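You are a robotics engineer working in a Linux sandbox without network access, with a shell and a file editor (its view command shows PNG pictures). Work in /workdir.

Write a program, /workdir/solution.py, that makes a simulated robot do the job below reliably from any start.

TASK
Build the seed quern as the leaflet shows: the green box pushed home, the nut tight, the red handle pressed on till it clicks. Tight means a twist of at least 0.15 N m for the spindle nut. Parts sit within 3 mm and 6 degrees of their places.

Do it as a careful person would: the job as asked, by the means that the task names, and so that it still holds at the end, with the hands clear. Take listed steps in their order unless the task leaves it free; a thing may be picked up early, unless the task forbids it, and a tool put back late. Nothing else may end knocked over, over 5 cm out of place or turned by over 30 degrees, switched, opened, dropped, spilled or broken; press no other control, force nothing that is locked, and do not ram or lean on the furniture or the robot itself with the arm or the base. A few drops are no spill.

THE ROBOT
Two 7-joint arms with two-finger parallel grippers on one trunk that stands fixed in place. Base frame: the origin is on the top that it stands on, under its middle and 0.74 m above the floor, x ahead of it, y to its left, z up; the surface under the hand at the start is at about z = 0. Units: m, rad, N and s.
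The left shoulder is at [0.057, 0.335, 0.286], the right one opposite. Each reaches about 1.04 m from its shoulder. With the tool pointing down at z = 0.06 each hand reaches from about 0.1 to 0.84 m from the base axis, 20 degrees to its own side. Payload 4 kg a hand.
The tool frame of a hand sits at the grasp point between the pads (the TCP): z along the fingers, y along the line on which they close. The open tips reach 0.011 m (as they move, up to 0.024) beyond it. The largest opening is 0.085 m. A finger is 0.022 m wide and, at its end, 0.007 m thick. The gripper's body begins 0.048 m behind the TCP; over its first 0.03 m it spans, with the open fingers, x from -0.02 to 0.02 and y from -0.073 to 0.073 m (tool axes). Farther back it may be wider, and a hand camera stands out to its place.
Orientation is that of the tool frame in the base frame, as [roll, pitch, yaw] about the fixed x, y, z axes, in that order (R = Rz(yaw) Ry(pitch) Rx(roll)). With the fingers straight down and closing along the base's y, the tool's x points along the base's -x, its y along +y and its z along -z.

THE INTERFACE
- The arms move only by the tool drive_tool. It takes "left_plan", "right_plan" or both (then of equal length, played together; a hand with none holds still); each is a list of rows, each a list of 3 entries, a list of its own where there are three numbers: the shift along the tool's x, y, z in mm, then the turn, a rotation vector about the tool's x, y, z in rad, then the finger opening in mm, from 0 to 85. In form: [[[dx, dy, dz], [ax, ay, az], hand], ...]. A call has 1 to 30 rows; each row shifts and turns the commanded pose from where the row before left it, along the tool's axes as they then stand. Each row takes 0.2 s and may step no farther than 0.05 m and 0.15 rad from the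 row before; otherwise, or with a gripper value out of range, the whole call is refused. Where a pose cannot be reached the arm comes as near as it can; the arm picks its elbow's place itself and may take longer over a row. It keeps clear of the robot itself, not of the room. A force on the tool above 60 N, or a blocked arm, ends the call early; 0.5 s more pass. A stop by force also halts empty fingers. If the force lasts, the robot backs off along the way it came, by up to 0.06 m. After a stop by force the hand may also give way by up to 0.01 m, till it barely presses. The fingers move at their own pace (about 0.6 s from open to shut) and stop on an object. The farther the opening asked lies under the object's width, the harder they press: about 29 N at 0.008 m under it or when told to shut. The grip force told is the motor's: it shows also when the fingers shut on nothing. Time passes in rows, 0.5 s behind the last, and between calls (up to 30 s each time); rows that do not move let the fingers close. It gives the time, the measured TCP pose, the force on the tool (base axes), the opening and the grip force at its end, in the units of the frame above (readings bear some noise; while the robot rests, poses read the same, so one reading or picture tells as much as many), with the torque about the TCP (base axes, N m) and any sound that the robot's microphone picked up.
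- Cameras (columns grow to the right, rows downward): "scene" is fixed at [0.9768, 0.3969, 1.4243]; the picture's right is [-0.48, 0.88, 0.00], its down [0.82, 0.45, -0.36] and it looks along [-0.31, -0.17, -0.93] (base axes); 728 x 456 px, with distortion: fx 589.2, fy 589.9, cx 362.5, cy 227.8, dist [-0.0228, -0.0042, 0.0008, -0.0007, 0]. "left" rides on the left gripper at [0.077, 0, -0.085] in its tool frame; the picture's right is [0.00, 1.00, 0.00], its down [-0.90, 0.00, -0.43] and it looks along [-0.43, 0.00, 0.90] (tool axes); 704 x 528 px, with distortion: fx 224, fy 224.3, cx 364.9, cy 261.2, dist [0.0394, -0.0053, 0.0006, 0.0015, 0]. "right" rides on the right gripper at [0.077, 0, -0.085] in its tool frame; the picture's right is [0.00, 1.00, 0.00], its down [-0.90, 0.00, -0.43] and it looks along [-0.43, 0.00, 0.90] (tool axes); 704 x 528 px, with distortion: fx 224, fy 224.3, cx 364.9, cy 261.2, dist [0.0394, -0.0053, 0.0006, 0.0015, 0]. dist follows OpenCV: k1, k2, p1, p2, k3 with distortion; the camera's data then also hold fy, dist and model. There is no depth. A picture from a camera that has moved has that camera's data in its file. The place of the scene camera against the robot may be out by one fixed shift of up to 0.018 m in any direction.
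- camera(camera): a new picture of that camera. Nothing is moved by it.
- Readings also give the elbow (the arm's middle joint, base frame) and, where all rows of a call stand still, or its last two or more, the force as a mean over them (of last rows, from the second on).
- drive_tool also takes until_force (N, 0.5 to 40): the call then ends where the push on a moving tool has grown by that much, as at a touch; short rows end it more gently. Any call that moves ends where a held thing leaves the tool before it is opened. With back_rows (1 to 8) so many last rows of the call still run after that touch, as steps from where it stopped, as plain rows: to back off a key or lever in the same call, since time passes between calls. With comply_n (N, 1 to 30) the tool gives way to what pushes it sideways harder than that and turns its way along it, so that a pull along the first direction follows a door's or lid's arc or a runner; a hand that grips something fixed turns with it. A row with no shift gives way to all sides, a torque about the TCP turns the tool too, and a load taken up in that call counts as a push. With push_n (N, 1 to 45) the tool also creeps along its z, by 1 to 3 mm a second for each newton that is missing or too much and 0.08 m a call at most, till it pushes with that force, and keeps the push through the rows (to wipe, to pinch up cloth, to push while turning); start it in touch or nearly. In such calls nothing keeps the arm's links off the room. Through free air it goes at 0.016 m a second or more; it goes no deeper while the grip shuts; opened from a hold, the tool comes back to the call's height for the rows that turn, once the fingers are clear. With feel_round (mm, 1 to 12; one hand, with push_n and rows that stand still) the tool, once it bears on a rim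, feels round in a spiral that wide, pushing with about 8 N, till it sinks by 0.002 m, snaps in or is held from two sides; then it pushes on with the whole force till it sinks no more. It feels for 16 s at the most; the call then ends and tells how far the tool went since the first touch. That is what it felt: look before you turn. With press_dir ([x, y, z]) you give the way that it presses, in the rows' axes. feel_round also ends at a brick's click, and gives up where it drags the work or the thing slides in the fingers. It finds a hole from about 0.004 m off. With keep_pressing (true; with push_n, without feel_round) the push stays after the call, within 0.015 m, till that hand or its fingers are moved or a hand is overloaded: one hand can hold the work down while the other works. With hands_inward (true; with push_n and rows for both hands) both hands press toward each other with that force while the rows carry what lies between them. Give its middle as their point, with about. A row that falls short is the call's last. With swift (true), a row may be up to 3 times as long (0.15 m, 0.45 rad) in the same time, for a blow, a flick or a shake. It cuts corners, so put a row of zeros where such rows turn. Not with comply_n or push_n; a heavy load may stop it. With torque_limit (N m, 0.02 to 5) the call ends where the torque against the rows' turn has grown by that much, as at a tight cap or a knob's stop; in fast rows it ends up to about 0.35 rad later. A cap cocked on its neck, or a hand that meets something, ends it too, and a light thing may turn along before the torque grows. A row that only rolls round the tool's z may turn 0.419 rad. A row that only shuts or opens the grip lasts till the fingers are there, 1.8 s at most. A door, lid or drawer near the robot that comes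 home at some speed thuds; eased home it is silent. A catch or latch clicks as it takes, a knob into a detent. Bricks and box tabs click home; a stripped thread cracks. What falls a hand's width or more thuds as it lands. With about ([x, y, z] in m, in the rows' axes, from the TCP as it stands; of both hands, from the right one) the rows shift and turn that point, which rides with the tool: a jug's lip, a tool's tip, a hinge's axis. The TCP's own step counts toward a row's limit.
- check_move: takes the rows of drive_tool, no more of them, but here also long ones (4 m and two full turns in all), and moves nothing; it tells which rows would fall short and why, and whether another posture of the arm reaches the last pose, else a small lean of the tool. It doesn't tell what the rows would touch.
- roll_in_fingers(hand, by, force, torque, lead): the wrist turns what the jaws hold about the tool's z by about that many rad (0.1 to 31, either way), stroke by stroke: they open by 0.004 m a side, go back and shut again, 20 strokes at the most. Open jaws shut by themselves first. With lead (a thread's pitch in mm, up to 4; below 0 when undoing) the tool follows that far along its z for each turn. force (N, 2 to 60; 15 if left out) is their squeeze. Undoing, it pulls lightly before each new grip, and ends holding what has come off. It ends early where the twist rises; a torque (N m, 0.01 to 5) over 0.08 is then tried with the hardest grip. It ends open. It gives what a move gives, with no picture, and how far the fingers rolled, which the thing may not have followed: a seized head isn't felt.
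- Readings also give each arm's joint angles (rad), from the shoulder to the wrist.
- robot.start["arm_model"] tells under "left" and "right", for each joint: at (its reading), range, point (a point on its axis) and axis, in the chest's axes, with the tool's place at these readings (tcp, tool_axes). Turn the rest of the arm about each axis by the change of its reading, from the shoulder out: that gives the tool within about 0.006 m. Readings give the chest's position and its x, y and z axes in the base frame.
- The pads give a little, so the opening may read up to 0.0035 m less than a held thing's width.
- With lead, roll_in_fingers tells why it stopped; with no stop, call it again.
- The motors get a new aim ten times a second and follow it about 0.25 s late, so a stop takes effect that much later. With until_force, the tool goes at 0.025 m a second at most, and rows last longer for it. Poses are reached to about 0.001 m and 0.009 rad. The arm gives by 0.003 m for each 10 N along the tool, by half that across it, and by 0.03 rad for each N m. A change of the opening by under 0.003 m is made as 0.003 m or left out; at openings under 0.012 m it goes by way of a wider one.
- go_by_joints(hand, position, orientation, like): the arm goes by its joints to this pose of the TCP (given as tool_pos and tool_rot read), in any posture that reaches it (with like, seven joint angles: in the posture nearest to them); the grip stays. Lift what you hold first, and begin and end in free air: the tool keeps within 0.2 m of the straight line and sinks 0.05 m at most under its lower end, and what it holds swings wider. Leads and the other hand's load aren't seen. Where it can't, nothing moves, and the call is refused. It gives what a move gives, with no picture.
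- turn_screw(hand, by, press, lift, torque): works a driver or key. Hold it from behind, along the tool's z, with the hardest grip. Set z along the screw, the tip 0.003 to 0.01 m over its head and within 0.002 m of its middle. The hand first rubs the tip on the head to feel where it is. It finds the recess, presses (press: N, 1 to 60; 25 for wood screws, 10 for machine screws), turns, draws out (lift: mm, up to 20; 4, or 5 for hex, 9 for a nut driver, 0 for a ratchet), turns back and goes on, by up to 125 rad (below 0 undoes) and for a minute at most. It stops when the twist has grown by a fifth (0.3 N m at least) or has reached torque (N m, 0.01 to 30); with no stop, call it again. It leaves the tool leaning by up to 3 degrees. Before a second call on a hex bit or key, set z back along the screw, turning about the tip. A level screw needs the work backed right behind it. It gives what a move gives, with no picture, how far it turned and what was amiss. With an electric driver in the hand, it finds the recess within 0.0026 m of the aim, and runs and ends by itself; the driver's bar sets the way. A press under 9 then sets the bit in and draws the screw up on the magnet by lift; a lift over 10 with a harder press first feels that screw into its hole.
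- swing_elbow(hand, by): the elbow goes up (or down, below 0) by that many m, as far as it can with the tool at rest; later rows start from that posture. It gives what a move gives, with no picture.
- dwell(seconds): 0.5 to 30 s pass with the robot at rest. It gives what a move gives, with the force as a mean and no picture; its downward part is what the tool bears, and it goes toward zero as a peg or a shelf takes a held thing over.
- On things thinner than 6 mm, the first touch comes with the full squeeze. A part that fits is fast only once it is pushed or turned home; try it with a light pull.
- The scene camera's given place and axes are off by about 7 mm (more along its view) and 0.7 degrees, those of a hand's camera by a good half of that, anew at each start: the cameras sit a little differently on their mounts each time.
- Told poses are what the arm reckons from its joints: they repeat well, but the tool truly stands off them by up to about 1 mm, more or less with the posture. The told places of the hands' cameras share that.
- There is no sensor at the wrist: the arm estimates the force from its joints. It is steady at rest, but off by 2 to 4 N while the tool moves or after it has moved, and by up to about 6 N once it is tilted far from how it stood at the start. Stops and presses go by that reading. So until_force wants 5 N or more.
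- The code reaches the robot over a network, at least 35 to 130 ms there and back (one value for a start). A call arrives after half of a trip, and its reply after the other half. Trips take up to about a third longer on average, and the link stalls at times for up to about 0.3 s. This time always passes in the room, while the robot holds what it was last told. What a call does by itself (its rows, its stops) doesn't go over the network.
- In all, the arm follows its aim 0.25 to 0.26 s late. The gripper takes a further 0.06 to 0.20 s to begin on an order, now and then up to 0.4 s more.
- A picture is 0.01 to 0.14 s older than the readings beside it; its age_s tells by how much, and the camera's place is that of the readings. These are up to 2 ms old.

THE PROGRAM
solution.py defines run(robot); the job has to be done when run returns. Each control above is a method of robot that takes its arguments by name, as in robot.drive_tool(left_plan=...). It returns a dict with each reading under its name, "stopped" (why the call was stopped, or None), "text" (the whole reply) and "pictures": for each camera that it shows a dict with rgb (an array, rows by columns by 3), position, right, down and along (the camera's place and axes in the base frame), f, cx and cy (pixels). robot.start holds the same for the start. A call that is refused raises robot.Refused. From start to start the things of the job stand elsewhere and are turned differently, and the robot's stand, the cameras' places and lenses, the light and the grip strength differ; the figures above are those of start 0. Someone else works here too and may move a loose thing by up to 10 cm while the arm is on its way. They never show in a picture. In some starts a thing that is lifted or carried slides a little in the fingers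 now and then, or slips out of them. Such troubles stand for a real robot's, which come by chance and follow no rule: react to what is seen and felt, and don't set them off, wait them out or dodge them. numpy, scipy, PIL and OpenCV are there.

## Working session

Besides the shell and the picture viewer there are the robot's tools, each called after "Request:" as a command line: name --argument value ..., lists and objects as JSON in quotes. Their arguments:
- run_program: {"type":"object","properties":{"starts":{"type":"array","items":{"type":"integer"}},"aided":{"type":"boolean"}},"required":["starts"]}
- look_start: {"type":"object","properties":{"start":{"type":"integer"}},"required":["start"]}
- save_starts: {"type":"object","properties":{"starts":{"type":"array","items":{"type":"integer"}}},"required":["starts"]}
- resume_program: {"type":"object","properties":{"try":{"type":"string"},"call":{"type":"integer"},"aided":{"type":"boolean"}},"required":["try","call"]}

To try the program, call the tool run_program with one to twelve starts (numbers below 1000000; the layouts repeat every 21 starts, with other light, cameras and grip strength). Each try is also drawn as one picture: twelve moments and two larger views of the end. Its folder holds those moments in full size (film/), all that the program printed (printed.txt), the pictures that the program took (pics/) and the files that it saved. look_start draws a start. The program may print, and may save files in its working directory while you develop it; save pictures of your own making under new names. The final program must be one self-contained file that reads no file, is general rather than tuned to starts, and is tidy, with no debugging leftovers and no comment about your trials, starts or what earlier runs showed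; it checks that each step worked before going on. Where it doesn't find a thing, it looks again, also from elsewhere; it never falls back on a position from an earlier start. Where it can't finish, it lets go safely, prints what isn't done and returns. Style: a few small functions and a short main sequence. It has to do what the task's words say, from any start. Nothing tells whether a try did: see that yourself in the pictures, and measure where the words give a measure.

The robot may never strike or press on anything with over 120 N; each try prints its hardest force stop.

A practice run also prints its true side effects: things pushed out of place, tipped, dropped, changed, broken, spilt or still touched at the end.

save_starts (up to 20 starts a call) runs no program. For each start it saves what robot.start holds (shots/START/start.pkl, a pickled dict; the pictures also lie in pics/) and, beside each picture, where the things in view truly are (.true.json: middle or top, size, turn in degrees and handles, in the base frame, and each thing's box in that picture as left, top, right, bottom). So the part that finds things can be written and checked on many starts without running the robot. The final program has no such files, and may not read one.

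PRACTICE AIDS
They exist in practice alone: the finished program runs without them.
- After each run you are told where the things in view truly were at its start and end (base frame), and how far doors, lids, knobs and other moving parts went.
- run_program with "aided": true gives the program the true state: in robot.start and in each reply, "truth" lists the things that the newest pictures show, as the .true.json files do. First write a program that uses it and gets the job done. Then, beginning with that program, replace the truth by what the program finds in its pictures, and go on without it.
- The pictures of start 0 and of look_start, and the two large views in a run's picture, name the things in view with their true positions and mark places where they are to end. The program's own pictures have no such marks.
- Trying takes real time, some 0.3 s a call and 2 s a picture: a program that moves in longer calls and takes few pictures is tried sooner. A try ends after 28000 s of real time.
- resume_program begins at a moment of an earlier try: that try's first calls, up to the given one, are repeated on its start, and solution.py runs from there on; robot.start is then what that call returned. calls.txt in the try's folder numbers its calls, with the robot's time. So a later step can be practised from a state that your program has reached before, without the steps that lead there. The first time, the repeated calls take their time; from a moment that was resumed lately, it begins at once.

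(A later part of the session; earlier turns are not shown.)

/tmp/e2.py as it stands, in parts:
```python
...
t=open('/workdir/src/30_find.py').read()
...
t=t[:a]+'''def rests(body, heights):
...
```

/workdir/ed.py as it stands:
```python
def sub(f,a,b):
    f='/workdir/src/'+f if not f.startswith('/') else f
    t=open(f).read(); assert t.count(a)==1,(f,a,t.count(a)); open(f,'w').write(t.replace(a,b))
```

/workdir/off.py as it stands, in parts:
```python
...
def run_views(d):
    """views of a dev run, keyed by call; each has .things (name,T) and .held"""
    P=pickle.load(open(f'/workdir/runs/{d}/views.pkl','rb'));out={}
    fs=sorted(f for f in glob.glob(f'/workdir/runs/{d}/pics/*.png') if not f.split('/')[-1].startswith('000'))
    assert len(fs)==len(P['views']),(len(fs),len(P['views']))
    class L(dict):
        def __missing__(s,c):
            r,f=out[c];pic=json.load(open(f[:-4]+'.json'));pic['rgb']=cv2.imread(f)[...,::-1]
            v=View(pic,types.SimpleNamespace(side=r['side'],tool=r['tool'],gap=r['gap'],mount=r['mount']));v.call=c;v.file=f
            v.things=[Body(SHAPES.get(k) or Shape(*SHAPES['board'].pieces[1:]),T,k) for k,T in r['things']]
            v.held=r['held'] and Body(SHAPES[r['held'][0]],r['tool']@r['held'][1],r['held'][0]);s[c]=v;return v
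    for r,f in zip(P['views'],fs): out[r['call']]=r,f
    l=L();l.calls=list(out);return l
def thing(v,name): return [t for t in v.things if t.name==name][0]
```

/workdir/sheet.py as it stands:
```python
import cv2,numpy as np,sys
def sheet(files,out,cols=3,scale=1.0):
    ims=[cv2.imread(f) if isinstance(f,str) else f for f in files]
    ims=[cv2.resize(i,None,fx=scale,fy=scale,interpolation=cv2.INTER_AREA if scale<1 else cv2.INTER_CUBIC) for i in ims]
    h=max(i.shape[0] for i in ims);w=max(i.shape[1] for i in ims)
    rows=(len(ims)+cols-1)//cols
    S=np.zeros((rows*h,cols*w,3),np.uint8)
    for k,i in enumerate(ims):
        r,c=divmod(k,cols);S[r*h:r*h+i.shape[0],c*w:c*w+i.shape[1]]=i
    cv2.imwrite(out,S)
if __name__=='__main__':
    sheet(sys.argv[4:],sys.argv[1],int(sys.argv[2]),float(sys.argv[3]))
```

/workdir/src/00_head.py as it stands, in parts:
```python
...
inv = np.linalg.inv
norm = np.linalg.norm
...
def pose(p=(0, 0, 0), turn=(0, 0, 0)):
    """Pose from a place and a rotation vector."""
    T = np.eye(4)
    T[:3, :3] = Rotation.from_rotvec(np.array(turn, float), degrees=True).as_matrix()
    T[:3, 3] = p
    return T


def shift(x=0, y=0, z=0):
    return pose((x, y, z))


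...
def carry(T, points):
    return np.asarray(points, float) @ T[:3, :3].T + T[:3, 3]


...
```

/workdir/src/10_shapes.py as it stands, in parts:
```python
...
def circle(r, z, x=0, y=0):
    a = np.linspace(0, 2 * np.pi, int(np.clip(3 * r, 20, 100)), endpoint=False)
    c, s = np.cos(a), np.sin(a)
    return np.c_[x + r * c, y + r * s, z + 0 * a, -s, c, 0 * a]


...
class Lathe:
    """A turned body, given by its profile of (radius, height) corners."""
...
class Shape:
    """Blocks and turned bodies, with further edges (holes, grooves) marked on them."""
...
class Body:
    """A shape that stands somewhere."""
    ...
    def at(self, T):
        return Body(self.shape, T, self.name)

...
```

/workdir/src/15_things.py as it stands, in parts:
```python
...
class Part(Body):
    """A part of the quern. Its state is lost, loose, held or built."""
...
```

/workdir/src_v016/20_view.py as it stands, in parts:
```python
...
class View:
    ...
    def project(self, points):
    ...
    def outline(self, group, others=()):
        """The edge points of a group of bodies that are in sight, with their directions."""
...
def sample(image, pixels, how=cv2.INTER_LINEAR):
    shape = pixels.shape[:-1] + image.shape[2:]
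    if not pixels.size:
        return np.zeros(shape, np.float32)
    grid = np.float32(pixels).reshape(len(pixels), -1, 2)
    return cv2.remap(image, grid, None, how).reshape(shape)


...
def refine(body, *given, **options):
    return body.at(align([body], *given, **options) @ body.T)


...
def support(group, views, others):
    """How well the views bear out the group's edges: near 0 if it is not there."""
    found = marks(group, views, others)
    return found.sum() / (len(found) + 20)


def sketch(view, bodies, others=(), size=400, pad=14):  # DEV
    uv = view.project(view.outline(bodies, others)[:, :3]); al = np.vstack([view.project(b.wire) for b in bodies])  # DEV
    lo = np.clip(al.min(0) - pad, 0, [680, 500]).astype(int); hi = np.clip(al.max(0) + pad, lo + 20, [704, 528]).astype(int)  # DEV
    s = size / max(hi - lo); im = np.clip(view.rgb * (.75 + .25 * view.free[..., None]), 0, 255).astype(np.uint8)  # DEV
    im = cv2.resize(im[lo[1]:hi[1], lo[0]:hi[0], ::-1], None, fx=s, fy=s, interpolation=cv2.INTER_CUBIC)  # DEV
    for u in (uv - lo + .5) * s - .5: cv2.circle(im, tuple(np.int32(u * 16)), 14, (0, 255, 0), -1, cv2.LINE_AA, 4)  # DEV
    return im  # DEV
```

```bash
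cd /workdir
awk -F/ '$1>=500 && $1<=1035' runs/017_start42/log.txt | grep -v " quern \| rolled" | cut -c1-190
```

```text
500/248 held runner 0.72 [0.72,0.72,0.41,0.44,0.72,0.72,0.72,0.72] [0.15,0.31,0.03] free [0.25,0.31,-0.11] [0.0,0.3,-0.1] gap 48.0
505/250 held runner 0.7 [0.7,0.7,0.44,0.41,0.7,0.7,0.7,0.31] [0.04,-0.01,0.03] free [-0.0,-0.01,0.11] [0.0,-0.0,0.2] gap 48.0
508/253 held runner 0.69 [0.69,0.69,0.45,0.42,0.69,0.69,0.69,0.44] [0.01,0.02,-0.0] free [-0.03,0.02,0.06] [0.0,-0.1,0.1] gap 48.0
509/254 above [0.3,-0.0,48.3] tilt 0.28
513/255 lowered [-0.0,0.1,-0.6] [-2.9, 0.6, -3.3]
516/258 confirm runner 0.75 [-0.0,-0.2,-0.2] [-0.0,-0.0,0.1]
516/258 STEP nut
516/258 grasp left <tool [648.0, 16.0, 37.0] yaw 150 lean 0> width 30 opening 54 cost 4.1
522/262 examined [0.63,0.69] <nut [648.9, 15.4, 9.1] yaw 0.1 tilt 0.0> moved [0.8,-1.0,-0.8]
522/262 grasp left <tool [649.0, 15.0, 36.0] yaw 150 lean 0> width 30 opening 54 cost 4.1
526/264 take left 0.67 [-0.0,0.1,0.0]
528/265 short left stopped in row 6 (left hand): the force on the tool changed by as much [0.3,-0.1,-5.9] [-0.2,-0.1,0.1] [0.344, 1.157, -0.428, 0.833, 0.412, 1.22, -0.152]
528/265 TROUBLE the fingers met something on their way to the nut
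577/288 STEP nut
577/288 grasp left <tool [649.0, 16.0, 37.0] yaw 148 lean 0> width 30 opening 54 cost 4.1
591/293 examined [0.63,0.68] <nut [649.1, 15.4, 8.7] yaw -6.9 tilt 0.0> moved [0.3,-0.4,-1.3]
591/293 grasp left <tool [649.0, 15.0, 35.0] yaw 143 lean 0> width 30 opening 54 cost 4.2
594/295 take left 0.67 [-0.1,0.1,0.4]
599/299 held nut 0.61 [0.61,0.61,0.18,0.22,0.59,0.61,0.62,0.5] [-0.06,-0.18,-0.03] free [1.21,-0.13,-1.57] [0.0,2.5,-0.0] gap 29.4
604/301 held nut 0.57 [0.57,0.57,0.15,0.18,0.32,0.56,0.57,0.55] [-0.02,-0.03,0.0] free [1.43,0.03,-1.72] [0.0,2.9,-0.0] gap 29.4
606/304 held nut 0.58 [0.58,0.59,0.17,0.26,0.38,0.58,0.56,0.53] [-0.04,-0.02,-0.02] free [-1.21,-0.1,1.48] [-0.0,-1.2,0.0] gap 29.4
611/306 above [0.3,-0.1,8.2] tilt 0.15
613/307 lowered [-0.2,-0.6,1.3] [-2.5, -1.4, 4.4]
787/323 confirm nut 0.55 [0.5,-0.1,-0.2] [-0.0,0.0,-0.0]
787/323 STEP hopper
787/323 grasp left <tool [635.0, 275.0, 56.0] yaw 174 lean 0> width 68 opening 85 cost 3.8
795/327 examined [0.78,0.76] <hopper [634.4, 274.8, 8.8] yaw -0.4 tilt 0.0> moved [-0.3,0.2,-0.4]
795/327 grasp left <tool [634.0, 275.0, 56.0] yaw 174 lean 0> width 68 opening 85 cost 3.8
798/329 take left 0.72 [-0.2,0.2,0.2]
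802/333 held hopper 0.71 [0.71,0.71,0.71,0.25,0.46,0.71,0.71,0.59] [-0.01,0.42,0.0] free [-0.38,0.39,0.37] [0.0,-0.7,0.0] gap 67.5
806/335 held hopper 0.67 [0.67,0.67,0.67,0.19,0.36,0.67,0.59,0.29] [-0.01,-0.04,0.0] free [-0.42,-0.07,0.42] [0.0,-0.7,0.0] gap 67.5
809/338 held hopper 0.71 [0.72,0.72,0.59,0.25,0.36,0.72,0.61,0.37] [-0.02,0.02,0.0] free [-0.44,-0.01,0.42] [0.0,-0.6,0.1] gap 67.5
811/339 above [0.2,-0.4,31.2] tilt 0.31
814/340 lowered [0.3,0.6,-0.7] [-0.9, 1.6, -0.8]
816/343 confirm hopper 0.73 [0.1,0.4,-1.2] [-0.0,0.0,-0.0]
816/343 STEP handle
816/343 grasp right <tool [409.0, -247.0, 37.0] yaw -160 lean 0> width 18 opening 42 cost 1.6
826/348 way round handle [16.0,9.0]
826/348 examined [0.44,0.46] <handle [432.6, -238.0, 18.1] yaw -162.6 tilt 88.7> moved [0.9,0.4,0.3]
826/348 grasp right <tool [410.0, -246.0, 37.0] yaw -160 lean 0> width 18 opening 42 cost 1.6
828/350 take right 0.52 [-0.3,0.3,0.9]
833/354 held handle 0.39 [0.4,0.36,0.37,0.13,0.32,0.37,0.3,0.14] [0.05,-0.12,0.05] free [-0.18,-0.05,0.21] [-0.0,0.6,0.3] gap 17.3
839/356 held handle 0.34 [0.32,0.32,0.13,0.17,0.24,0.09,0.31,0.2] [0.06,0.08,0.05] free [-0.28,0.28,1.01] [0.0,-1.1,0.9] gap 17.3
845/359 offered 0.51 [0.7,2.2,-1.7] [0.1,-0.9,0.8]
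846/361 offered 0.57 [-0.3,-1.2,1.8] [-3.5,0.4,-0.3]
862/368 held handle 0.48 [0.5,0.5,0.43,0.42,0.26,0.5,0.35,0.26] [-0.0,0.08,0.01] free [-1.21,0.0,1.14] [0.0,-1.2,0.0] gap 16.6
866/371 held handle 0.41 [0.41,0.42,0.31,0.23,0.23,0.45,0.33,0.19] [-0.0,-0.26,0.0] free [-1.59,-0.26,1.42] [0.1,-1.5,0.2] gap 16.6
866/371 pin 0.3 358.5 0.09
868/372 above [-0.5,-0.0,49.0] tilt 0.24
872/373 short left stopped in row 14 (left hand): the force on the tool changed by as muc [0.4,-0.0,-18.5] [0.1,-0.1,0.0] [0.264, 0.428, -0.159, 1.606, 0.07, 1.108, 0.089]
872/373 lowered [0.2,0.1,17.5] [0.7, 1.5, -0.3]
876/376 held handle 0.46 [0.52,0.52,0.33,0.3,0.28,0.52,0.34,0.15] [0.01,0.34,0.01] free [-1.48,0.23,0.87] [-0.0,-2.7,-0.1] gap 16.6
878/379 held handle 0.34 [0.42,0.42,0.24,0.2,0.26,0.45,0.28,0.18] [0.01,-0.17,0.01] free [-1.64,-0.25,1.18] [0.1,-2.6,0.2] gap 16.6
878/379 SLID
878/379 pin 0.22 358.5 0.1
881/380 above [-0.1,0.1,49.1] tilt 0.37
885/381 short left stopped in row 14 (left hand): the force on the tool changed by as muc [1.4,0.4,-17.0] [-0.1,0.3,-0.1] [0.248, 0.394, -0.166, 1.662, 0.059, 1.035, 0.096]
885/381 lowered [0.6,-0.8,16.0] [-1.5, 1.0, 0.7]
888/384 held handle 0.49 [0.5,0.5,0.43,0.29,0.29,0.5,0.36,0.18] [-0.01,0.17,-0.0] free [0.17,0.16,-0.62] [-0.0,-0.8,-0.1] gap 16.6
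891/387 held handle 0.44 [0.45,0.44,0.28,0.23,0.24,0.45,0.33,0.21] [0.01,-0.3,0.0] free [-1.17,-0.23,1.45] [0.0,-1.0,0.1] gap 16.6
891/387 pin 0.22 358.5 0.1
894/388 above [0.3,0.1,49.2] tilt 0.17
898/389 short left stopped in row 14 (left hand): the force on the tool changed by as muc [1.1,0.4,-17.1] [-0.1,0.1,0.3] [0.248, 0.396, -0.168, 1.66, 0.059, 1.037, 0.094]
898/389 lowered [0.1,-0.6,16.1] [0.4, 1.2, 0.6]
900/390 park handle <handle [482.7, -71.8, 9.0] yaw -40.5 tilt 0.0>
904/392 held handle 0.48 [0.5,0.49,0.46,0.36,0.23,0.48,0.38,0.22] [-0.02,0.26,-0.01] free [0.05,0.22,-1.09] [-0.0,-2.1,-0.2] gap 16.6
906/393 above [-0.1,0.9,8.4] tilt 0.17
908/394 lowered [0.5,0.7,0.6] [-1.1, 2.9, 3.3]
910/396 TROUBLE the handle does not go onto its place
958/419 neighbour <handle [483.3, -71.1, 9.0] yaw -40.3 tilt 0.0> 0.67 [0.1,-0.6,4.8]
958/419 STEP handle
958/419 grasp left <tool [483.0, -72.0, 86.0] yaw 132 lean 0> width 18 opening 42 cost 3.7
973/424 way round handle [72.0,64.0]
973/424 examined [0.63,0.65] <handle [483.5, -72.0, 13.2] yaw -38.2 tilt 0.0> moved [0.0,-0.2,-0.6]
973/424 grasp left <tool [484.0, -72.0, 86.0] yaw 136 lean 0> width 18 opening 42 cost 3.8
976/426 take left 0.64 [-0.1,0.3,0.2]
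981/430 held handle 0.48 [0.49,0.49,0.42,0.37,0.25,0.49,0.41,0.27] [-0.04,-0.08,-0.02] free [-0.91,-0.17,-0.81] [0.0,-1.1,0.0] gap 16.6
986/432 held handle 0.48 [0.48,0.47,0.31,0.37,0.23,0.49,0.38,0.04] [-0.05,0.05,-0.03] free [-2.32,-0.01,1.12] [0.0,-1.5,0.0] gap 16.6
989/435 held handle 0.38 [0.4,0.41,0.28,0.31,0.22,0.43,0.28,0.18] [-0.04,0.01,-0.03] free [-2.23,-0.26,1.13] [0.0,-1.5,0.1] gap 16.6
989/435 pin 0.35 358.5 0.08
992/436 above [-0.2,-0.1,49.4] tilt 0.24
995/437 short left stopped in row 13 (left hand): the force on the tool changed by as muc [0.8,0.2,-20.6] [-0.2,-0.1,-0.2] [0.141, 0.45, -0.339, 1.585, 0.154, 1.136, -0.145]
995/437 lowered [0.4,-0.6,19.6] [-1.3, 1.9, 0.5]
998/440 held handle 0.46 [0.48,0.39,0.29,0.35,0.25,0.49,0.35,0.05] [-0.04,0.02,-0.03] free [-2.37,0.03,1.24] [0.0,-1.9,0.0] gap 16.6
1001/443 held handle 0.35 [0.39,0.4,0.23,0.27,0.23,0.41,0.25,0.17] [-0.04,0.14,-0.03] free [-2.13,-0.13,1.03] [-0.0,-1.8,0.1] gap 16.6
1001/443 pin 0.25 0.0 0.08
1004/444 above [-0.2,-0.1,49.2] tilt 0.24
1007/445 short left stopped in row 13 (left hand): the force on the tool changed by as muc [0.6,0.3,-20.6] [0.0,0.1,-0.0] [0.152, 0.445, -0.326, 1.592, 0.15, 1.127, -0.147]
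1007/445 lowered [0.7,-0.4,19.6] [-0.3, 3.4, 0.2]
1010/448 held handle 0.44 [0.48,0.37,0.32,0.36,0.26,0.49,0.34,0.07] [-0.04,0.01,-0.02] free [-2.52,-0.04,1.31] [0.0,-2.7,-0.0] gap 16.6
1013/451 held handle 0.33 [0.38,0.29,0.23,0.26,0.25,0.4,0.24,0.18] [-0.03,0.04,-0.02] free [-2.25,-0.25,0.9] [0.0,-2.6,0.1] gap 16.6
1013/451 pin 0.25 358.5 0.08
1016/452 above [-0.8,0.3,49.1] tilt 0.31
1019/453 short left stopped in row 13 (left hand): the force on the tool changed by as muc [-0.1,0.0,-21.1] [-0.2,-0.2,0.2] [0.154, 0.447, -0.318, 1.587, 0.141, 1.134, -0.127]
1019/453 lowered [-0.5,-0.1,20.1] [-1.7, -0.5, 0.6]
1021/454 park handle <handle [482.7, -71.8, 9.0] yaw -34.0 tilt 0.0>
1026/456 held handle 0.45 [0.49,0.49,0.36,0.33,0.25,0.49,0.39,0.22] [-0.02,-0.13,-0.01] free [-2.44,-0.21,0.58] [0.0,-3.7,0.0] gap 16.6
1028/457 above [-0.1,0.6,8.8] tilt 0.1
1029/458 short left stopped in row 5 (left hand): the force on the tool changed by as much [0.6,-0.0,-5.5] [-0.1,-0.1,0.1] [0.576, 0.89, -0.358, 1.264, 0.316, 1.044, -0.272]
1029/458 lowered [0.4,-0.3,4.5] [-1.3, 1.2, -0.4]
1032/460 TROUBLE the handle does not go onto its place
```

```bash
cd /workdir && grep -n "handle" runs/017_start42/log.txt | head -14 | cut -c1-170; ls runs/017_start42/show | awk -F'[_.]' '$2>=345 && $2<=430' | tr '\n' ' '; cd runs/017_start42/show; python3 ../../../sheet.py ../../../v/a.png 5 0.9 $(ls | awk -F'[_.]' '($2>=346 && $2<=371)|| ($2>=421 && $2<=430)'); grep -n "^26[45] " ../replies.txt | cut -c1-420
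```

```text
17:86/32 way round handle [-1.0,-16.0]
18:86/32 spotted 0.41 <handle [351.7, 113.3, 18.0] yaw -122.5 tilt 91.1>
78:237/117 way round handle [5.0,9.0]
79:237/117 examined [0.41,0.44] <handle [384.2, 172.2, 17.6] yaw -121.9 tilt 88.7> moved [-2.3,0.6,0.9]
86:329/151 way round handle [11.0,5.0]
87:329/151 examined [0.4,0.43] <handle [384.3, 171.4, 17.9] yaw -124.1 tilt 89.6> moved [-0.0,-0.8,-0.2]
90:337/157 held handle 0.39 [0.4,0.4,0.27,0.24,0.34,0.39,0.4,0.26] [0.07,-0.14,0.05] free [0.11,-0.19,0.55] [-0.0,0.3,0.2] gap 17.6
91:337/157 park handle <handle [430.7, -238.5, 18.0] yaw 109.7 tilt 90.0>
92:343/159 held handle 0.37 [0.42,0.41,0.4,0.37,0.35,0.41,0.35,0.26] [0.06,-0.03,0.06] free [0.39,-0.08,0.48] [-0.0,-0.6,0.3] gap 17.6
202:816/343 STEP handle
204:826/348 way round handle [16.0,9.0]
205:826/348 examined [0.44,0.46] <handle [432.6, -238.0, 18.1] yaw -162.6 tilt 88.7> moved [0.9,0.4,0.3]
208:833/354 held handle 0.39 [0.4,0.36,0.37,0.13,0.32,0.37,0.3,0.14] [0.05,-0.12,0.05] free [-0.18,-0.05,0.21] [-0.0,0.6,0.3] gap 17.3
209:839/356 held handle 0.34 [0.32,0.32,0.13,0.17,0.24,0.09,0.31,0.2] [0.06,0.08,0.05] free [-0.28,0.28,1.01] [0.0,-1.1,0.9] gap 17.3
114_346.jpg 115_348.jpg 116_350.jpg 117_354.jpg 118_356.jpg 119_359.jpg 120_361.jpg 121_368.jpg 122_368.jpg 123_371.jpg 124_371.jpg 125_376.jpg 126_376.jpg 127_379.jpg 128_379.jpg 129_384.jpg 130_384.jpg 131_387.jpg 132_387.jpg 133_392.jpg 134_422.jpg 135_424.jpg 136_426.jpg 137_430.jpg 264:264 camera {'camera': 'left'} 
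265:265 drive_tool {'left_plan': 6, 'until_force': 8} t: 527.8 | tool_pos: [0.6492,0.0155,0.0417] | tool_rot: [3.138,0.001,-0.524] | ft_force: [-1.7,2.1,1.3] | moment: [-0.1,-0.38,-0.02] | finger_gap: 0.0544 | grasp_force: 0.0 | joint angles: [0.344,1.157,-0.428,0.833,0.412,1.22,-0.152] | elbow: [0.4241,0.206,0.4579] | stopped in row 6 (left hand): the force on the tool changed by as much as was asked; the commanded 
```

View /workdir/v/a.png

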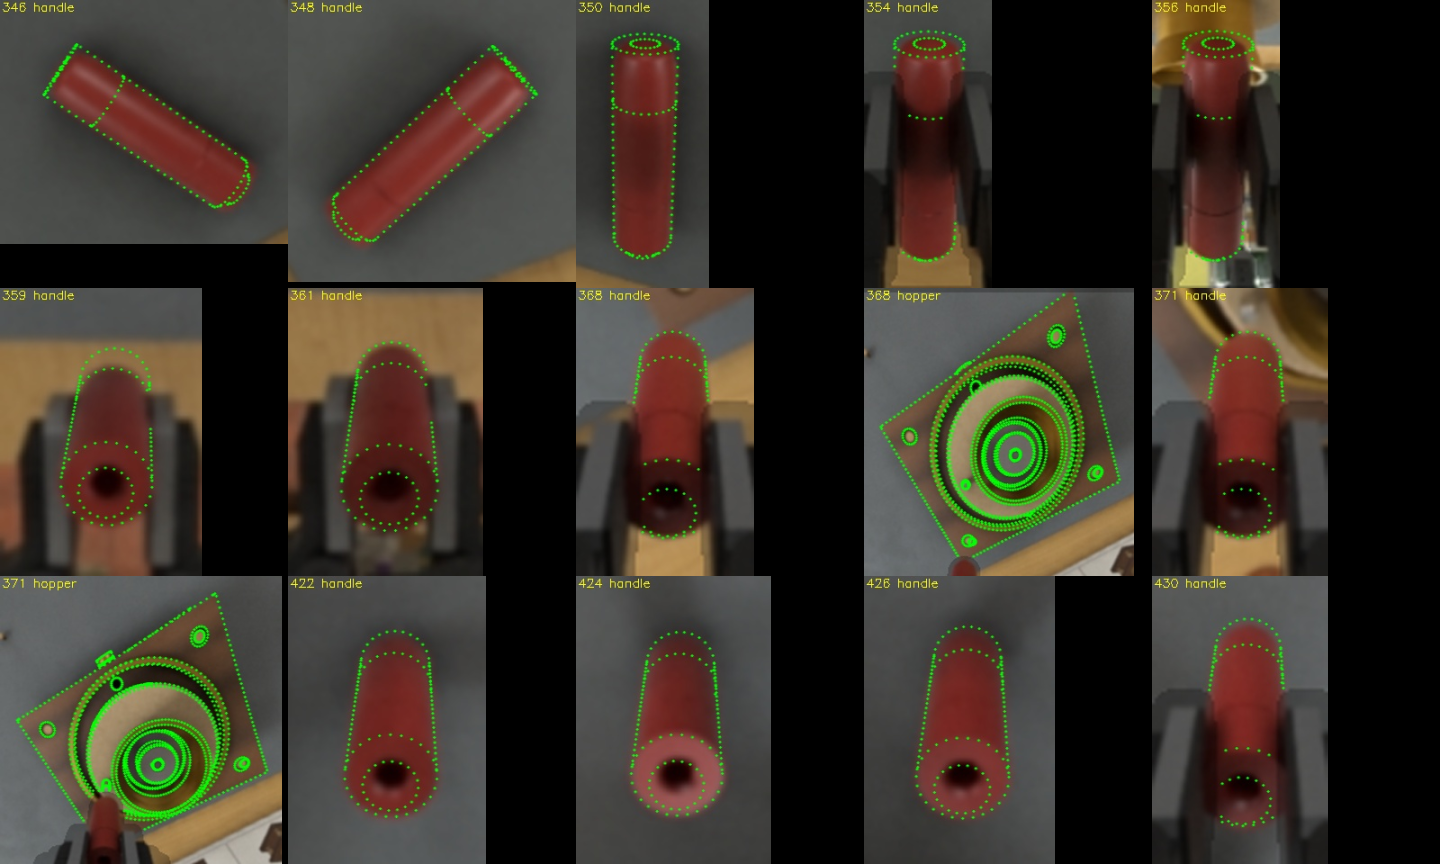

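```bash
cd /workdir && cat > t22.py <<'EOF'
from off import *
FLIP=shift(z=68) @ pose(turn=(180, 0, 0))
def meas(h,view,others):
    eye=carry(inv(h.T),view.eye);facing=-eye[2]/norm(eye)
    face=Body(Shape(Lathe((0,0),(6,0),(6,.2),(0,.2))),h.T)
    if facing<.15 or len(view.outline([face],others))<.95*len(face.wire): return None
    ring=circle(6.3,0)[:,:3];spots=np.array([(x,y,0) for x in(-1.5,0,1.5) for y in(-1.5,0,1.5)])
    red=view.rgb[...,0]
    core=sample(red,view.project(carry(h.T,circle(1.2,0)[:,:3][None]+spots[:,None]))).mean(1).min()
    rim=np.median(sample(red,view.project(carry(h.T,ring))))
    return facing*(view.focal[0]/norm(eye))**2*38,facing,core/rim
for d,flipfrom in (('017_start42',118),('017_start49',1e9),('017_start3',1e9),('016_start20',1e9),('016_start5',1e9),('015_start10',1e9),('015_start11',1e9)):
    V=run_views(d);out={0:[],1:[]}
    for c in V.calls:
        v=V[c];hs=[t for t in v.things if t.name=='handle']+([v.held] if v.held and v.held.name=='handle' else [])
        if not hs or c>430: continue
        h=hs[0];others=[t for t in v.things if t.name!='handle']
        if norm(h.middle-v.eye)>330: continue
        h=refine(h,[v],others,(1,1,1,.5,.5,1),(3,2,1.5))
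        if support([h],[v],others)<.25: continue
        if c>=flipfrom: h=h.at(h.T@FLIP)
        for e in (0,1):
            m=meas(h.at(h.T@FLIP) if e else h,v,others)
            if m and m[0]>8: out[e].append(m)
    for e in(0,1): print(d,'plain' if e else 'bored',' '.join(f'{a:.0f}/{b:.1f}:{r:.2f}' for a,b,r in sorted(out[e])[::max(1,len(out[e])//11)]))
EOF
python3 t22.py
```

```text
017_start42 bored 
017_start42 plain 
017_start49 bored 11/0.2:0.79 12/0.5:0.66 12/0.2:0.95 14/0.3:0.50 15/0.3:0.45 21/0.3:0.90 22/0.3:0.83 43/0.4:0.63 75/0.5:0.37 75/0.5:0.51
017_start49 plain 80/0.8:1.11
017_start3 bored 8/0.3:0.64 8/0.2:0.66 9/0.3:0.84 13/0.4:0.58
017_start3 plain 12/0.3:1.19 17/0.5:0.75 21/0.6:1.04
016_start20 bored 8/0.2:0.89 8/0.2:0.91 11/0.3:0.67 14/0.5:0.53 14/0.6:0.61 15/0.5:0.42 21/0.7:0.50 21/0.6:0.50 22/0.7:0.41 35/0.5:0.54 37/0.5:0.53 48/0.4:0.52 81/0.5:0.44 81/0.5:0.41
016_start20 plain 9/0.3:1.29 9/0.3:1.32 11/0.2:1.10 14/0.5:1.18 16/0.4:0.89 17/0.5:1.18 17/0.5:1.19 17/0.4:1.18 19/0.5:1.13 26/0.6:1.08 61/0.9:0.89 85/0.8:0.87 88/0.8:0.91
016_start5 bored 8/0.2:0.57 10/0.5:0.42 11/0.4:0.27 13/0.5:0.32 13/0.4:0.59 14/0.2:0.91 16/0.7:0.40 16/0.6:0.42 17/0.7:0.36 19/0.7:0.52 19/0.5:0.38 21/0.6:0.45 23/0.5:0.17 28/0.6:0.28 40/0.3:0.55 70/0.4:0.50 70/0.4:0.38
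016_start5 plain 13/0.2:0.88 21/0.5:0.69 55/0.9:0.94 74/0.8:0.97 75/0.8:0.85
015_start10 bored 13/0.2:0.81 14/0.3:0.83 15/0.5:0.53 15/0.5:0.54 18/0.5:0.56 24/0.5:0.42 41/0.4:0.48 43/0.6:0.35 67/0.4:0.45 68/0.4:0.36
015_start10 plain 62/0.9:0.90 76/0.8:0.98 85/0.8:0.76
015_start11 bored 8/0.2:0.86 24/0.3:0.55 25/0.6:0.55 29/0.4:0.67 39/0.4:0.68 63/0.4:0.47 64/0.4:0.50
015_start11 plain 11/0.5:0.65 14/0.4:0.87 18/0.4:0.86 19/0.4:0.81 54/0.9:0.89 64/0.8:0.98 73/0.8:0.85
```

```bash
cd /workdir && python3 - <<'EOF'
from ed import sub
sub('/workdir/off.py',"fs=sorted(f for f in glob.glob(f'/workdir/runs/{d}/pics/*.png') if not f.split('/')[-1].startswith('000'))","fs=sorted((f for f in glob.glob(f'/workdir/runs/{d}/pics/*.png') if not f.split('/')[-1].startswith('000')),key=lambda f:int(f.split('/')[-1].split('_')[0]))")
EOF
grep -h " board <" runs/01[5-7]*/log.txt | cut -c1-140; cat > t23.py <<'EOF'
from off import *
V=run_views('017_start42');v=V[264];r=thing(v,'rack');n=thing(v,'nut')
a=sketch(v,[r,n],[],700);cv2.imwrite('v/a1.png',a);cv2.imwrite('v/a2.png',sketch(V[262],[r,n],[],700));sheet('v/a.png',2,1,['v/a1.png','v/a2.png']) if 0 else 0
print(carry(inv(r.T),n.middle))
EOF
python3 t23.py; python3 sheet.py v/a.png 2 1 v/a1.png v/a2.png
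```

```text
89/33 board <board [516.2, -10.1, -1.0] yaw 91.0 tilt 0.0> <leaflet [294.9, 48.3, 0.3] yaw 94.1 tilt 58.5> <rack [516.2, -10.1, -1.0] yaw 91
93/33 board <board [510.9, -19.4, -0.5] yaw 89.6 tilt 0.0> <leaflet [303.8, -10.8, 4.2] yaw 93.3 tilt 60.2> <rack [510.9, -19.4, -0.5] yaw 8
91/33 board <board [508.1, 30.6, -2.8] yaw 88.4 tilt 0.0> <leaflet [274.6, 2.3, -1.4] yaw 94.0 tilt 57.0> <rack [508.1, 30.6, -2.8] yaw 88.4
88/33 board <board [510.3, 43.4, 0.1] yaw 89.9 tilt 0.0> <leaflet [284.0, 34.0, 0.7] yaw 92.1 tilt 60.2> <rack [510.3, 43.4, 0.1] yaw 89.9 t
119/42 board <board [508.2, -53.6, -0.6] yaw 90.4 tilt 0.0> <leaflet [280.5, -25.8, -0.0] yaw 94.7 tilt 51.7> <rack [508.2, -53.6, -0.6] yaw
92/33 board <board [507.1, 33.3, 0.2] yaw 89.3 tilt 0.0> <leaflet [281.7, 32.7, -1.9] yaw 88.0 tilt 57.4> <rack [507.1, 33.3, 0.2] yaw 89.3 
88/33 board <board [507.9, -53.4, -0.3] yaw 90.3 tilt 0.0> <leaflet [283.5, -25.6, 4.2] yaw 93.3 tilt 55.5> <rack [507.9, -53.4, -0.3] yaw 9
86/32 board <board [516.8, 107.5, -13.8] yaw 88.7 tilt 0.0> <leaflet [279.9, 27.2, 11.8] yaw 94.0 tilt 58.3> <rack [516.8, 107.5, -13.8] yaw
86/33 board <board [472.1, -7.8, -0.1] yaw 89.4 tilt 0.0> <leaflet [266.3, 45.0, 16.0] yaw 92.6 tilt 50.3> <rack [472.1, -7.8, -0.1] yaw 89.
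[ -89.02576058 -134.15059719   29.40203876]
```

View /workdir/v/a.png

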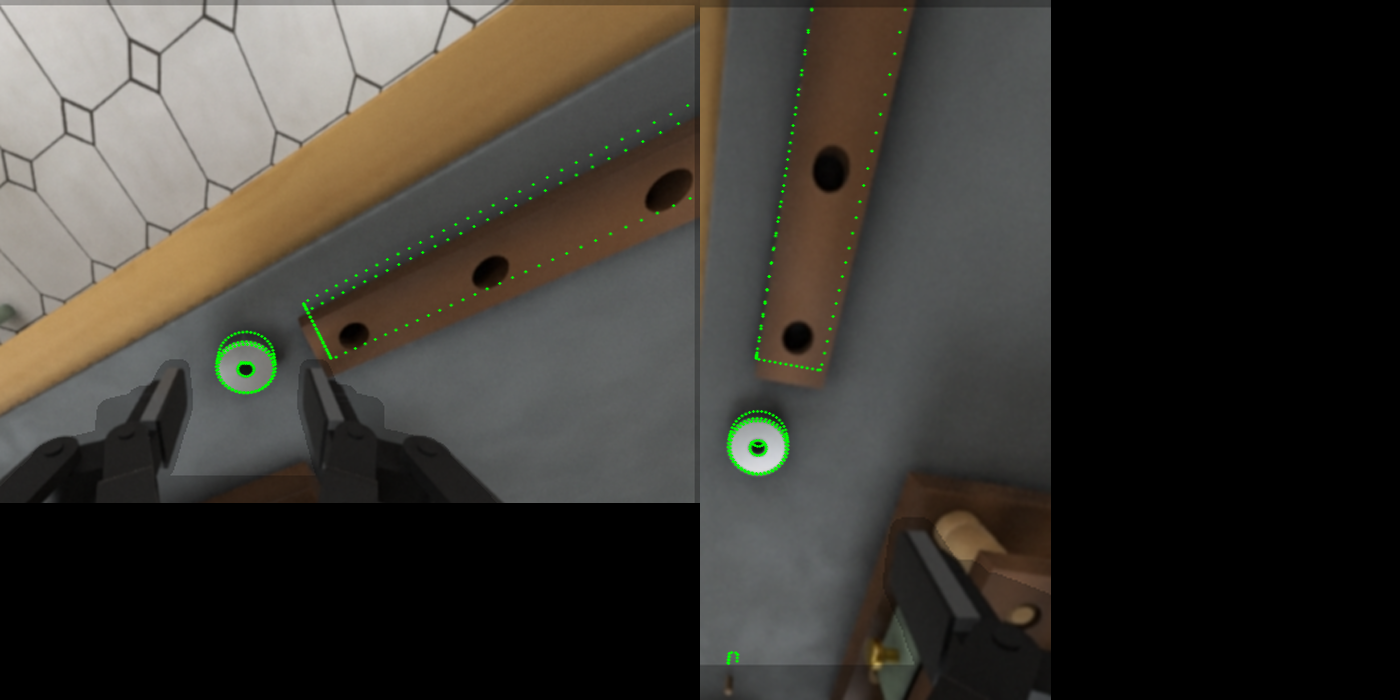

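```bash
cd /workdir && grep -h "camera keys" runs/017_start3/log.txt | cut -c1-300; awk -F/ '($1>=138 && $1<=240) || ($1>=395 && $1<=720)' runs/017_start3/log.txt | grep -v " quern \| grasp \| above \| take \|STEP" | cut -c1-170 | sed 's/\[[0-9.,-]*,[0-9.,-]*,[0-9.-]*,[0-9.-]*,[0-9.-]*,[0-9.-]*\]//'; grep -B1 SLID runs/017_start3/log.txt | grep held | cut -c1-190; grep -h "slid \|pushed\| box 0" runs/017_start4[29]/log.txt | cut -c1-110
```

```text
18/4 camera keys ['stopped', 'text', 'taken', 'pictures']
142/52 held pillar 0.53  [0.01,0.85,0.01] free [-0.12,0.85,0.28] [0.3,0.2,-0.1] gap 22.0
146/53 TROUBLE the pillar slipped out of the fingers
211/83 spotted 0.63 <pillar [381.3, -142.6, 9.0] yaw 4.8 tilt 0.0>
230/87 examined [0.67,0.63] <pillar [381.9, -141.2, 8.8] yaw 5.3 tilt 0.0> moved [0.6,1.3,-0.2]
236/91 examined [0.63,0.69] <pillar [381.9, -141.4, 9.0] yaw 6.5 tilt 0.0> moved [1.1,1.3,0.2]
398/200 examined [0.8,0.79] <deck [490.8, -243.2, 9.0] yaw 94.5 tilt 0.0> moved [1.6,0.8,0.8]
408/206 held deck 0.79  [0.16,0.55,0.03] free [0.28,0.54,0.02] [0.2,-0.2,-0.1] gap 14.0
411/207 ODD {'heard': 'thud'}
411/207 TROUBLE the deck slipped out of the fingers
468/236 spotted 0.79 <deck [486.0, -229.9, 8.8] yaw 100.1 tilt 0.0>
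498/240 examined [0.79,0.8] <deck [486.4, -229.9, 8.8] yaw 100.1 tilt 0.0> moved [0.4,-0.0,-0.1]
505/244 examined [0.81,0.79] <deck [486.2, -229.8, 9.1] yaw 100.1 tilt 0.0> moved [1.2,0.2,0.9]
515/250 held deck 0.78  [0.17,0.79,-0.01] free [0.25,0.81,-0.02] [0.2,-0.0,-0.0] gap 13.6
520/252 held deck 0.72  [0.07,0.01,0.04] free [0.1,0.02,0.05] [-0.1,-0.0,0.3] gap 13.6
522/255 held deck 0.74  [0.02,-0.01,0.0] free [0.04,-0.0,0.01] [0.0,-0.0,0.0] gap 13.6
526/257 lowered [0.3,0.2,0.2] [2.0, 0.6, 3.8]
528/260 confirm deck 0.76 [0.3,0.5,0.2] [0.0,-0.0,-0.3]
538/265 examined [0.65,0.76] <bed stone [432.0, 273.2, 9.4] yaw -0.2 tilt 0.0> moved [0.2,-0.2,0.2]
538/265 neighbour <handle [549.3, 108.4, 18.1] yaw -147.2 tilt 90.6> 0.43 [0.9,-2.6,-1.7]
546/271 held bed stone 0.7  [-0.23,0.01,-0.13] free [-0.32,0.01,-0.22] [-0.0,-0.1,-0.1] gap 26.0
546/271 park bed stone <bed stone [479.0, -233.6, 9.0] yaw -53.9 tilt 0.0>
555/274 held bed stone 0.72  [-0.07,-0.0,-0.07] free [-0.05,-0.01,-0.2] [0.0,-0.2,-0.1] gap 26.0
559/276 lowered [0.5,-0.3,0.3] [0.4, -1.4, -0.9]
575/283 way round box [41.0,-3.0]
575/283 examined [0.67,0.7] <box [442.7, 107.6, 8.6] yaw 90.7 tilt 0.0> moved [0.9,0.9,0.4]
575/283 neighbour <runner [586.1, 272.9, 9.2] yaw -86.7 tilt 0.0> 0.76 [-1.0,2.7,1.0]
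575/283 neighbour <handle [550.0, 105.9, 16.4] yaw -142.0 tilt 90.6> 0.58 [0.4,5.1,1.7]
585/289 held box 0.52  [-0.01,1.25,-0.04] free [0.13,1.22,-0.96] [0.0,-0.7,-0.4] gap 4.0
591/291 held box 0.56  [-0.06,0.36,0.01] free [-0.54,0.44,-0.18] [0.0,-0.9,0.1] gap 4.0
596/293 held box 0.6  [-0.04,0.17,-0.01] free [-0.24,0.09,-2.04] [-0.0,-2.1,0.1] gap 4.0
602/295 held box 0.56  [-0.07,-0.37,-0.04] free [-0.18,-0.28,1.63] [0.0,1.4,0.3] gap 4.0
603/296 slid True [0.4,0.1,0.5] [1.7, 0.1, 0.5]
605/297 short right stopped in row 6 (right hand): the force on the tool changed by as muc [7.1,-1.3,-1.9] [-0.2,0.7,-0.0] [0.52, 0.97, -0.759, 1.279, 0.588, 0.974, 0.429
605/297 slid False [1.1,-7.7,0.3] [0.9, 1.5, 0.7]
606/298 TROUBLE the box does not go between its rails
641/314 held box 0.46  [-0.1,-0.01,-0.05] free [-0.06,0.05,2.36] [-0.0,1.9,-0.3] gap 4.0
645/316 held box 0.44  [-0.01,-0.22,-0.01] free [0.45,-0.12,4.64] [0.1,5.1,0.0] gap 4.0
649/318 held box 0.5  [-0.13,0.46,-0.07] free [0.38,0.6,6.47] [0.0,6.4,-0.2] gap 4.0
649/318 SLID
652/320 held box 0.56  [-0.01,0.07,0.02] free [-0.38,0.22,-0.14] [-0.0,-1.1,0.2] gap 4.0
652/320 neighbour <runner [585.1, 275.6, 10.2] yaw -85.8 tilt 0.0> 0.8 [1.2,-2.7,-1.2]
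658/322 held box 0.56  [-0.06,0.02,-0.03] free [-0.63,1.32,1.22] [-0.1,0.3,-0.7] gap 4.0
663/324 held box 0.61  [0.01,-0.02,-0.01] free [0.37,-0.18,-0.21] [0.0,0.3,-0.4] gap 4.0
669/326 held box 0.6  [-0.03,-0.07,-0.0] free [-0.35,-0.11,-2.17] [-0.0,-2.8,0.3] gap 4.0
670/327 slid True [-0.9,-0.0,0.2] [-1.3, 1.7, 0.8]
672/328 slid True [-0.6,-0.1,-0.1] [1.8, 2.3, -0.3]
673/329 slid True [-2.0,-0.2,0.5] [4.9, 1.7, 2.3]
675/330 slid True [-1.7,0.0,-0.1] [0.8, -0.2, 0.6]
678/331 slid True [-0.0,-0.1,-0.5] [2.6, 2.3, -1.3]
681/332 slid True [0.7,0.1,-0.4] [2.6, 0.0, 0.4]
691/338 box 0.54 [0.2,19.3,-0.7] [0.0,0.0,0.0]
704/342 short left stopped in row 9 (left hand): the force on the tool changed by as much [-2.0,-0.5,-1.3] [-0.2,-0.9,-0.0] [0.035, 0.792, -0.738, 1.778, 0.611, 0.735, 0.
704/342 pushed False [-0.54,-0.24,0.97] [1.4, 0.8, 1.9]
710/345 box 0.51 [0.3,75.9,0.0] [-0.0,-0.0,0.5]
719/350 examined [0.7,0.65] <bed stone [480.4, -233.4, 9.3] yaw -55.2 tilt 0.0> moved [0.1,0.1,1.5]
649/318 held box 0.5 [0.62,0.44,0.28,0.14,0.31,0.4,0.63,0.39] [-0.13,0.46,-0.07] free [0.38,0.6,6.47] [0.0,6.4,-0.2] gap 4.0
803/400 held nut 0.42 [0.51,0.52,0.02,0.13,0.19,0.5,0.49,0.35] [0.1,-0.26,0.08] free [-0.92,0.07,2.4] [0.0,-1.3,0.0] gap 28.8
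1012/435 held hopper 0.52 [0.68,0.68,0.46,0.45,0.28,0.69,0.62,0.4] [-0.06,-0.34,-0.04] free [-0.16,0.99,1.88] [-0.8,1.4,-3.7] gap 66.4
396/194 held box 0.51 [0.48,0.52,0.52,0.24,0.33,0.49,0.48,0.2] [-0.0,-0.3,0.02] free [-0.26,-0.25,0.73] [0.0,-
403/196 held box 0.54 [0.52,0.52,0.31,0.26,0.28,0.53,0.41,0.22] [0.01,-0.04,0.03] free [0.03,-0.03,-2.79] [0.0
407/198 held box 0.52 [0.53,0.53,0.27,0.22,0.27,0.49,0.41,0.22] [-0.01,0.02,0.02] free [-0.28,0.1,0.15] [0.0,-
414/200 held box 0.52 [0.49,0.49,0.39,0.2,0.31,0.5,0.39,0.23] [0.02,0.04,0.03] free [0.14,0.09,-2.4] [-0.0,-2.
415/201 slid True [-0.2,0.9,-0.0] [-1.1, 0.0, -1.5]
417/202 slid True [-0.2,0.1,-0.1] [-0.8, 1.6, -0.6]
418/203 slid True [-0.6,0.1,0.4] [-0.4, -0.2, -1.0]
420/204 slid True [-0.1,0.4,-0.4] [-0.1, -1.2, -1.1]
423/205 slid True [0.7,0.2,-0.1] [-1.1, 0.9, -3.3]
426/206 slid True [1.2,-0.8,-0.7] [-0.8, 4.2, -1.6]
433/211 box 0.5 [-0.2,18.8,-1.8] [-0.0,-0.0,-0.2]
446/215 pushed True [-0.81,-1.26,1.43] [4.7, -1.3, -0.1]
451/218 box 0.49 [-0.5,74.5,-0.2] [-0.0,0.0,-0.6]
384/199 held box 0.53 [0.5,0.55,0.18,0.15,0.35,0.54,0.51,0.31] [-0.06,-0.11,-0.04] free [-0.89,0.07,0.31] [-0.
390/201 held box 0.54 [0.57,0.56,0.19,0.13,0.34,0.55,0.51,0.33] [-0.03,-0.02,0.0] free [-0.9,0.14,0.29] [-0.0,
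394/203 held box 0.54 [0.56,0.56,0.18,0.12,0.29,0.55,0.49,0.31] [-0.05,0.01,-0.02] free [-0.92,0.19,0.59] [-0.
401/205 held box 0.56 [0.57,0.57,0.2,0.15,0.43,0.55,0.5,0.34] [-0.04,0.02,-0.02] free [-0.66,0.07,0.2] [0.0,-0
402/206 slid True [-0.0,-0.4,-0.5] [-0.8, -1.6, -1.0]
404/207 slid True [-0.3,0.1,-0.2] [-1.4, -1.1, -1.9]
405/208 slid True [-1.4,-0.1,0.2] [-0.5, -1.3, -1.6]
406/209 slid True [-0.9,0.3,0.2] [-0.5, -1.7, 0.1]
409/210 slid True [1.4,0.2,-0.8] [0.0, -2.0, -1.9]
412/211 slid True [0.8,-0.2,0.6] [-1.5, 0.3, -0.7]
422/217 box 0.55 [0.4,19.2,-0.5] [0.3,0.0,-0.1]
435/221 pushed True [0.57,-0.57,0.72] [3.4, -0.5, -0.3]
440/224 box 0.52 [0.1,75.6,0.8] [-0.0,-0.0,-0.4]
814/362 box 0.49 [0.3,75.5,1.2] [-0.0,-0.0,-0.2]
```

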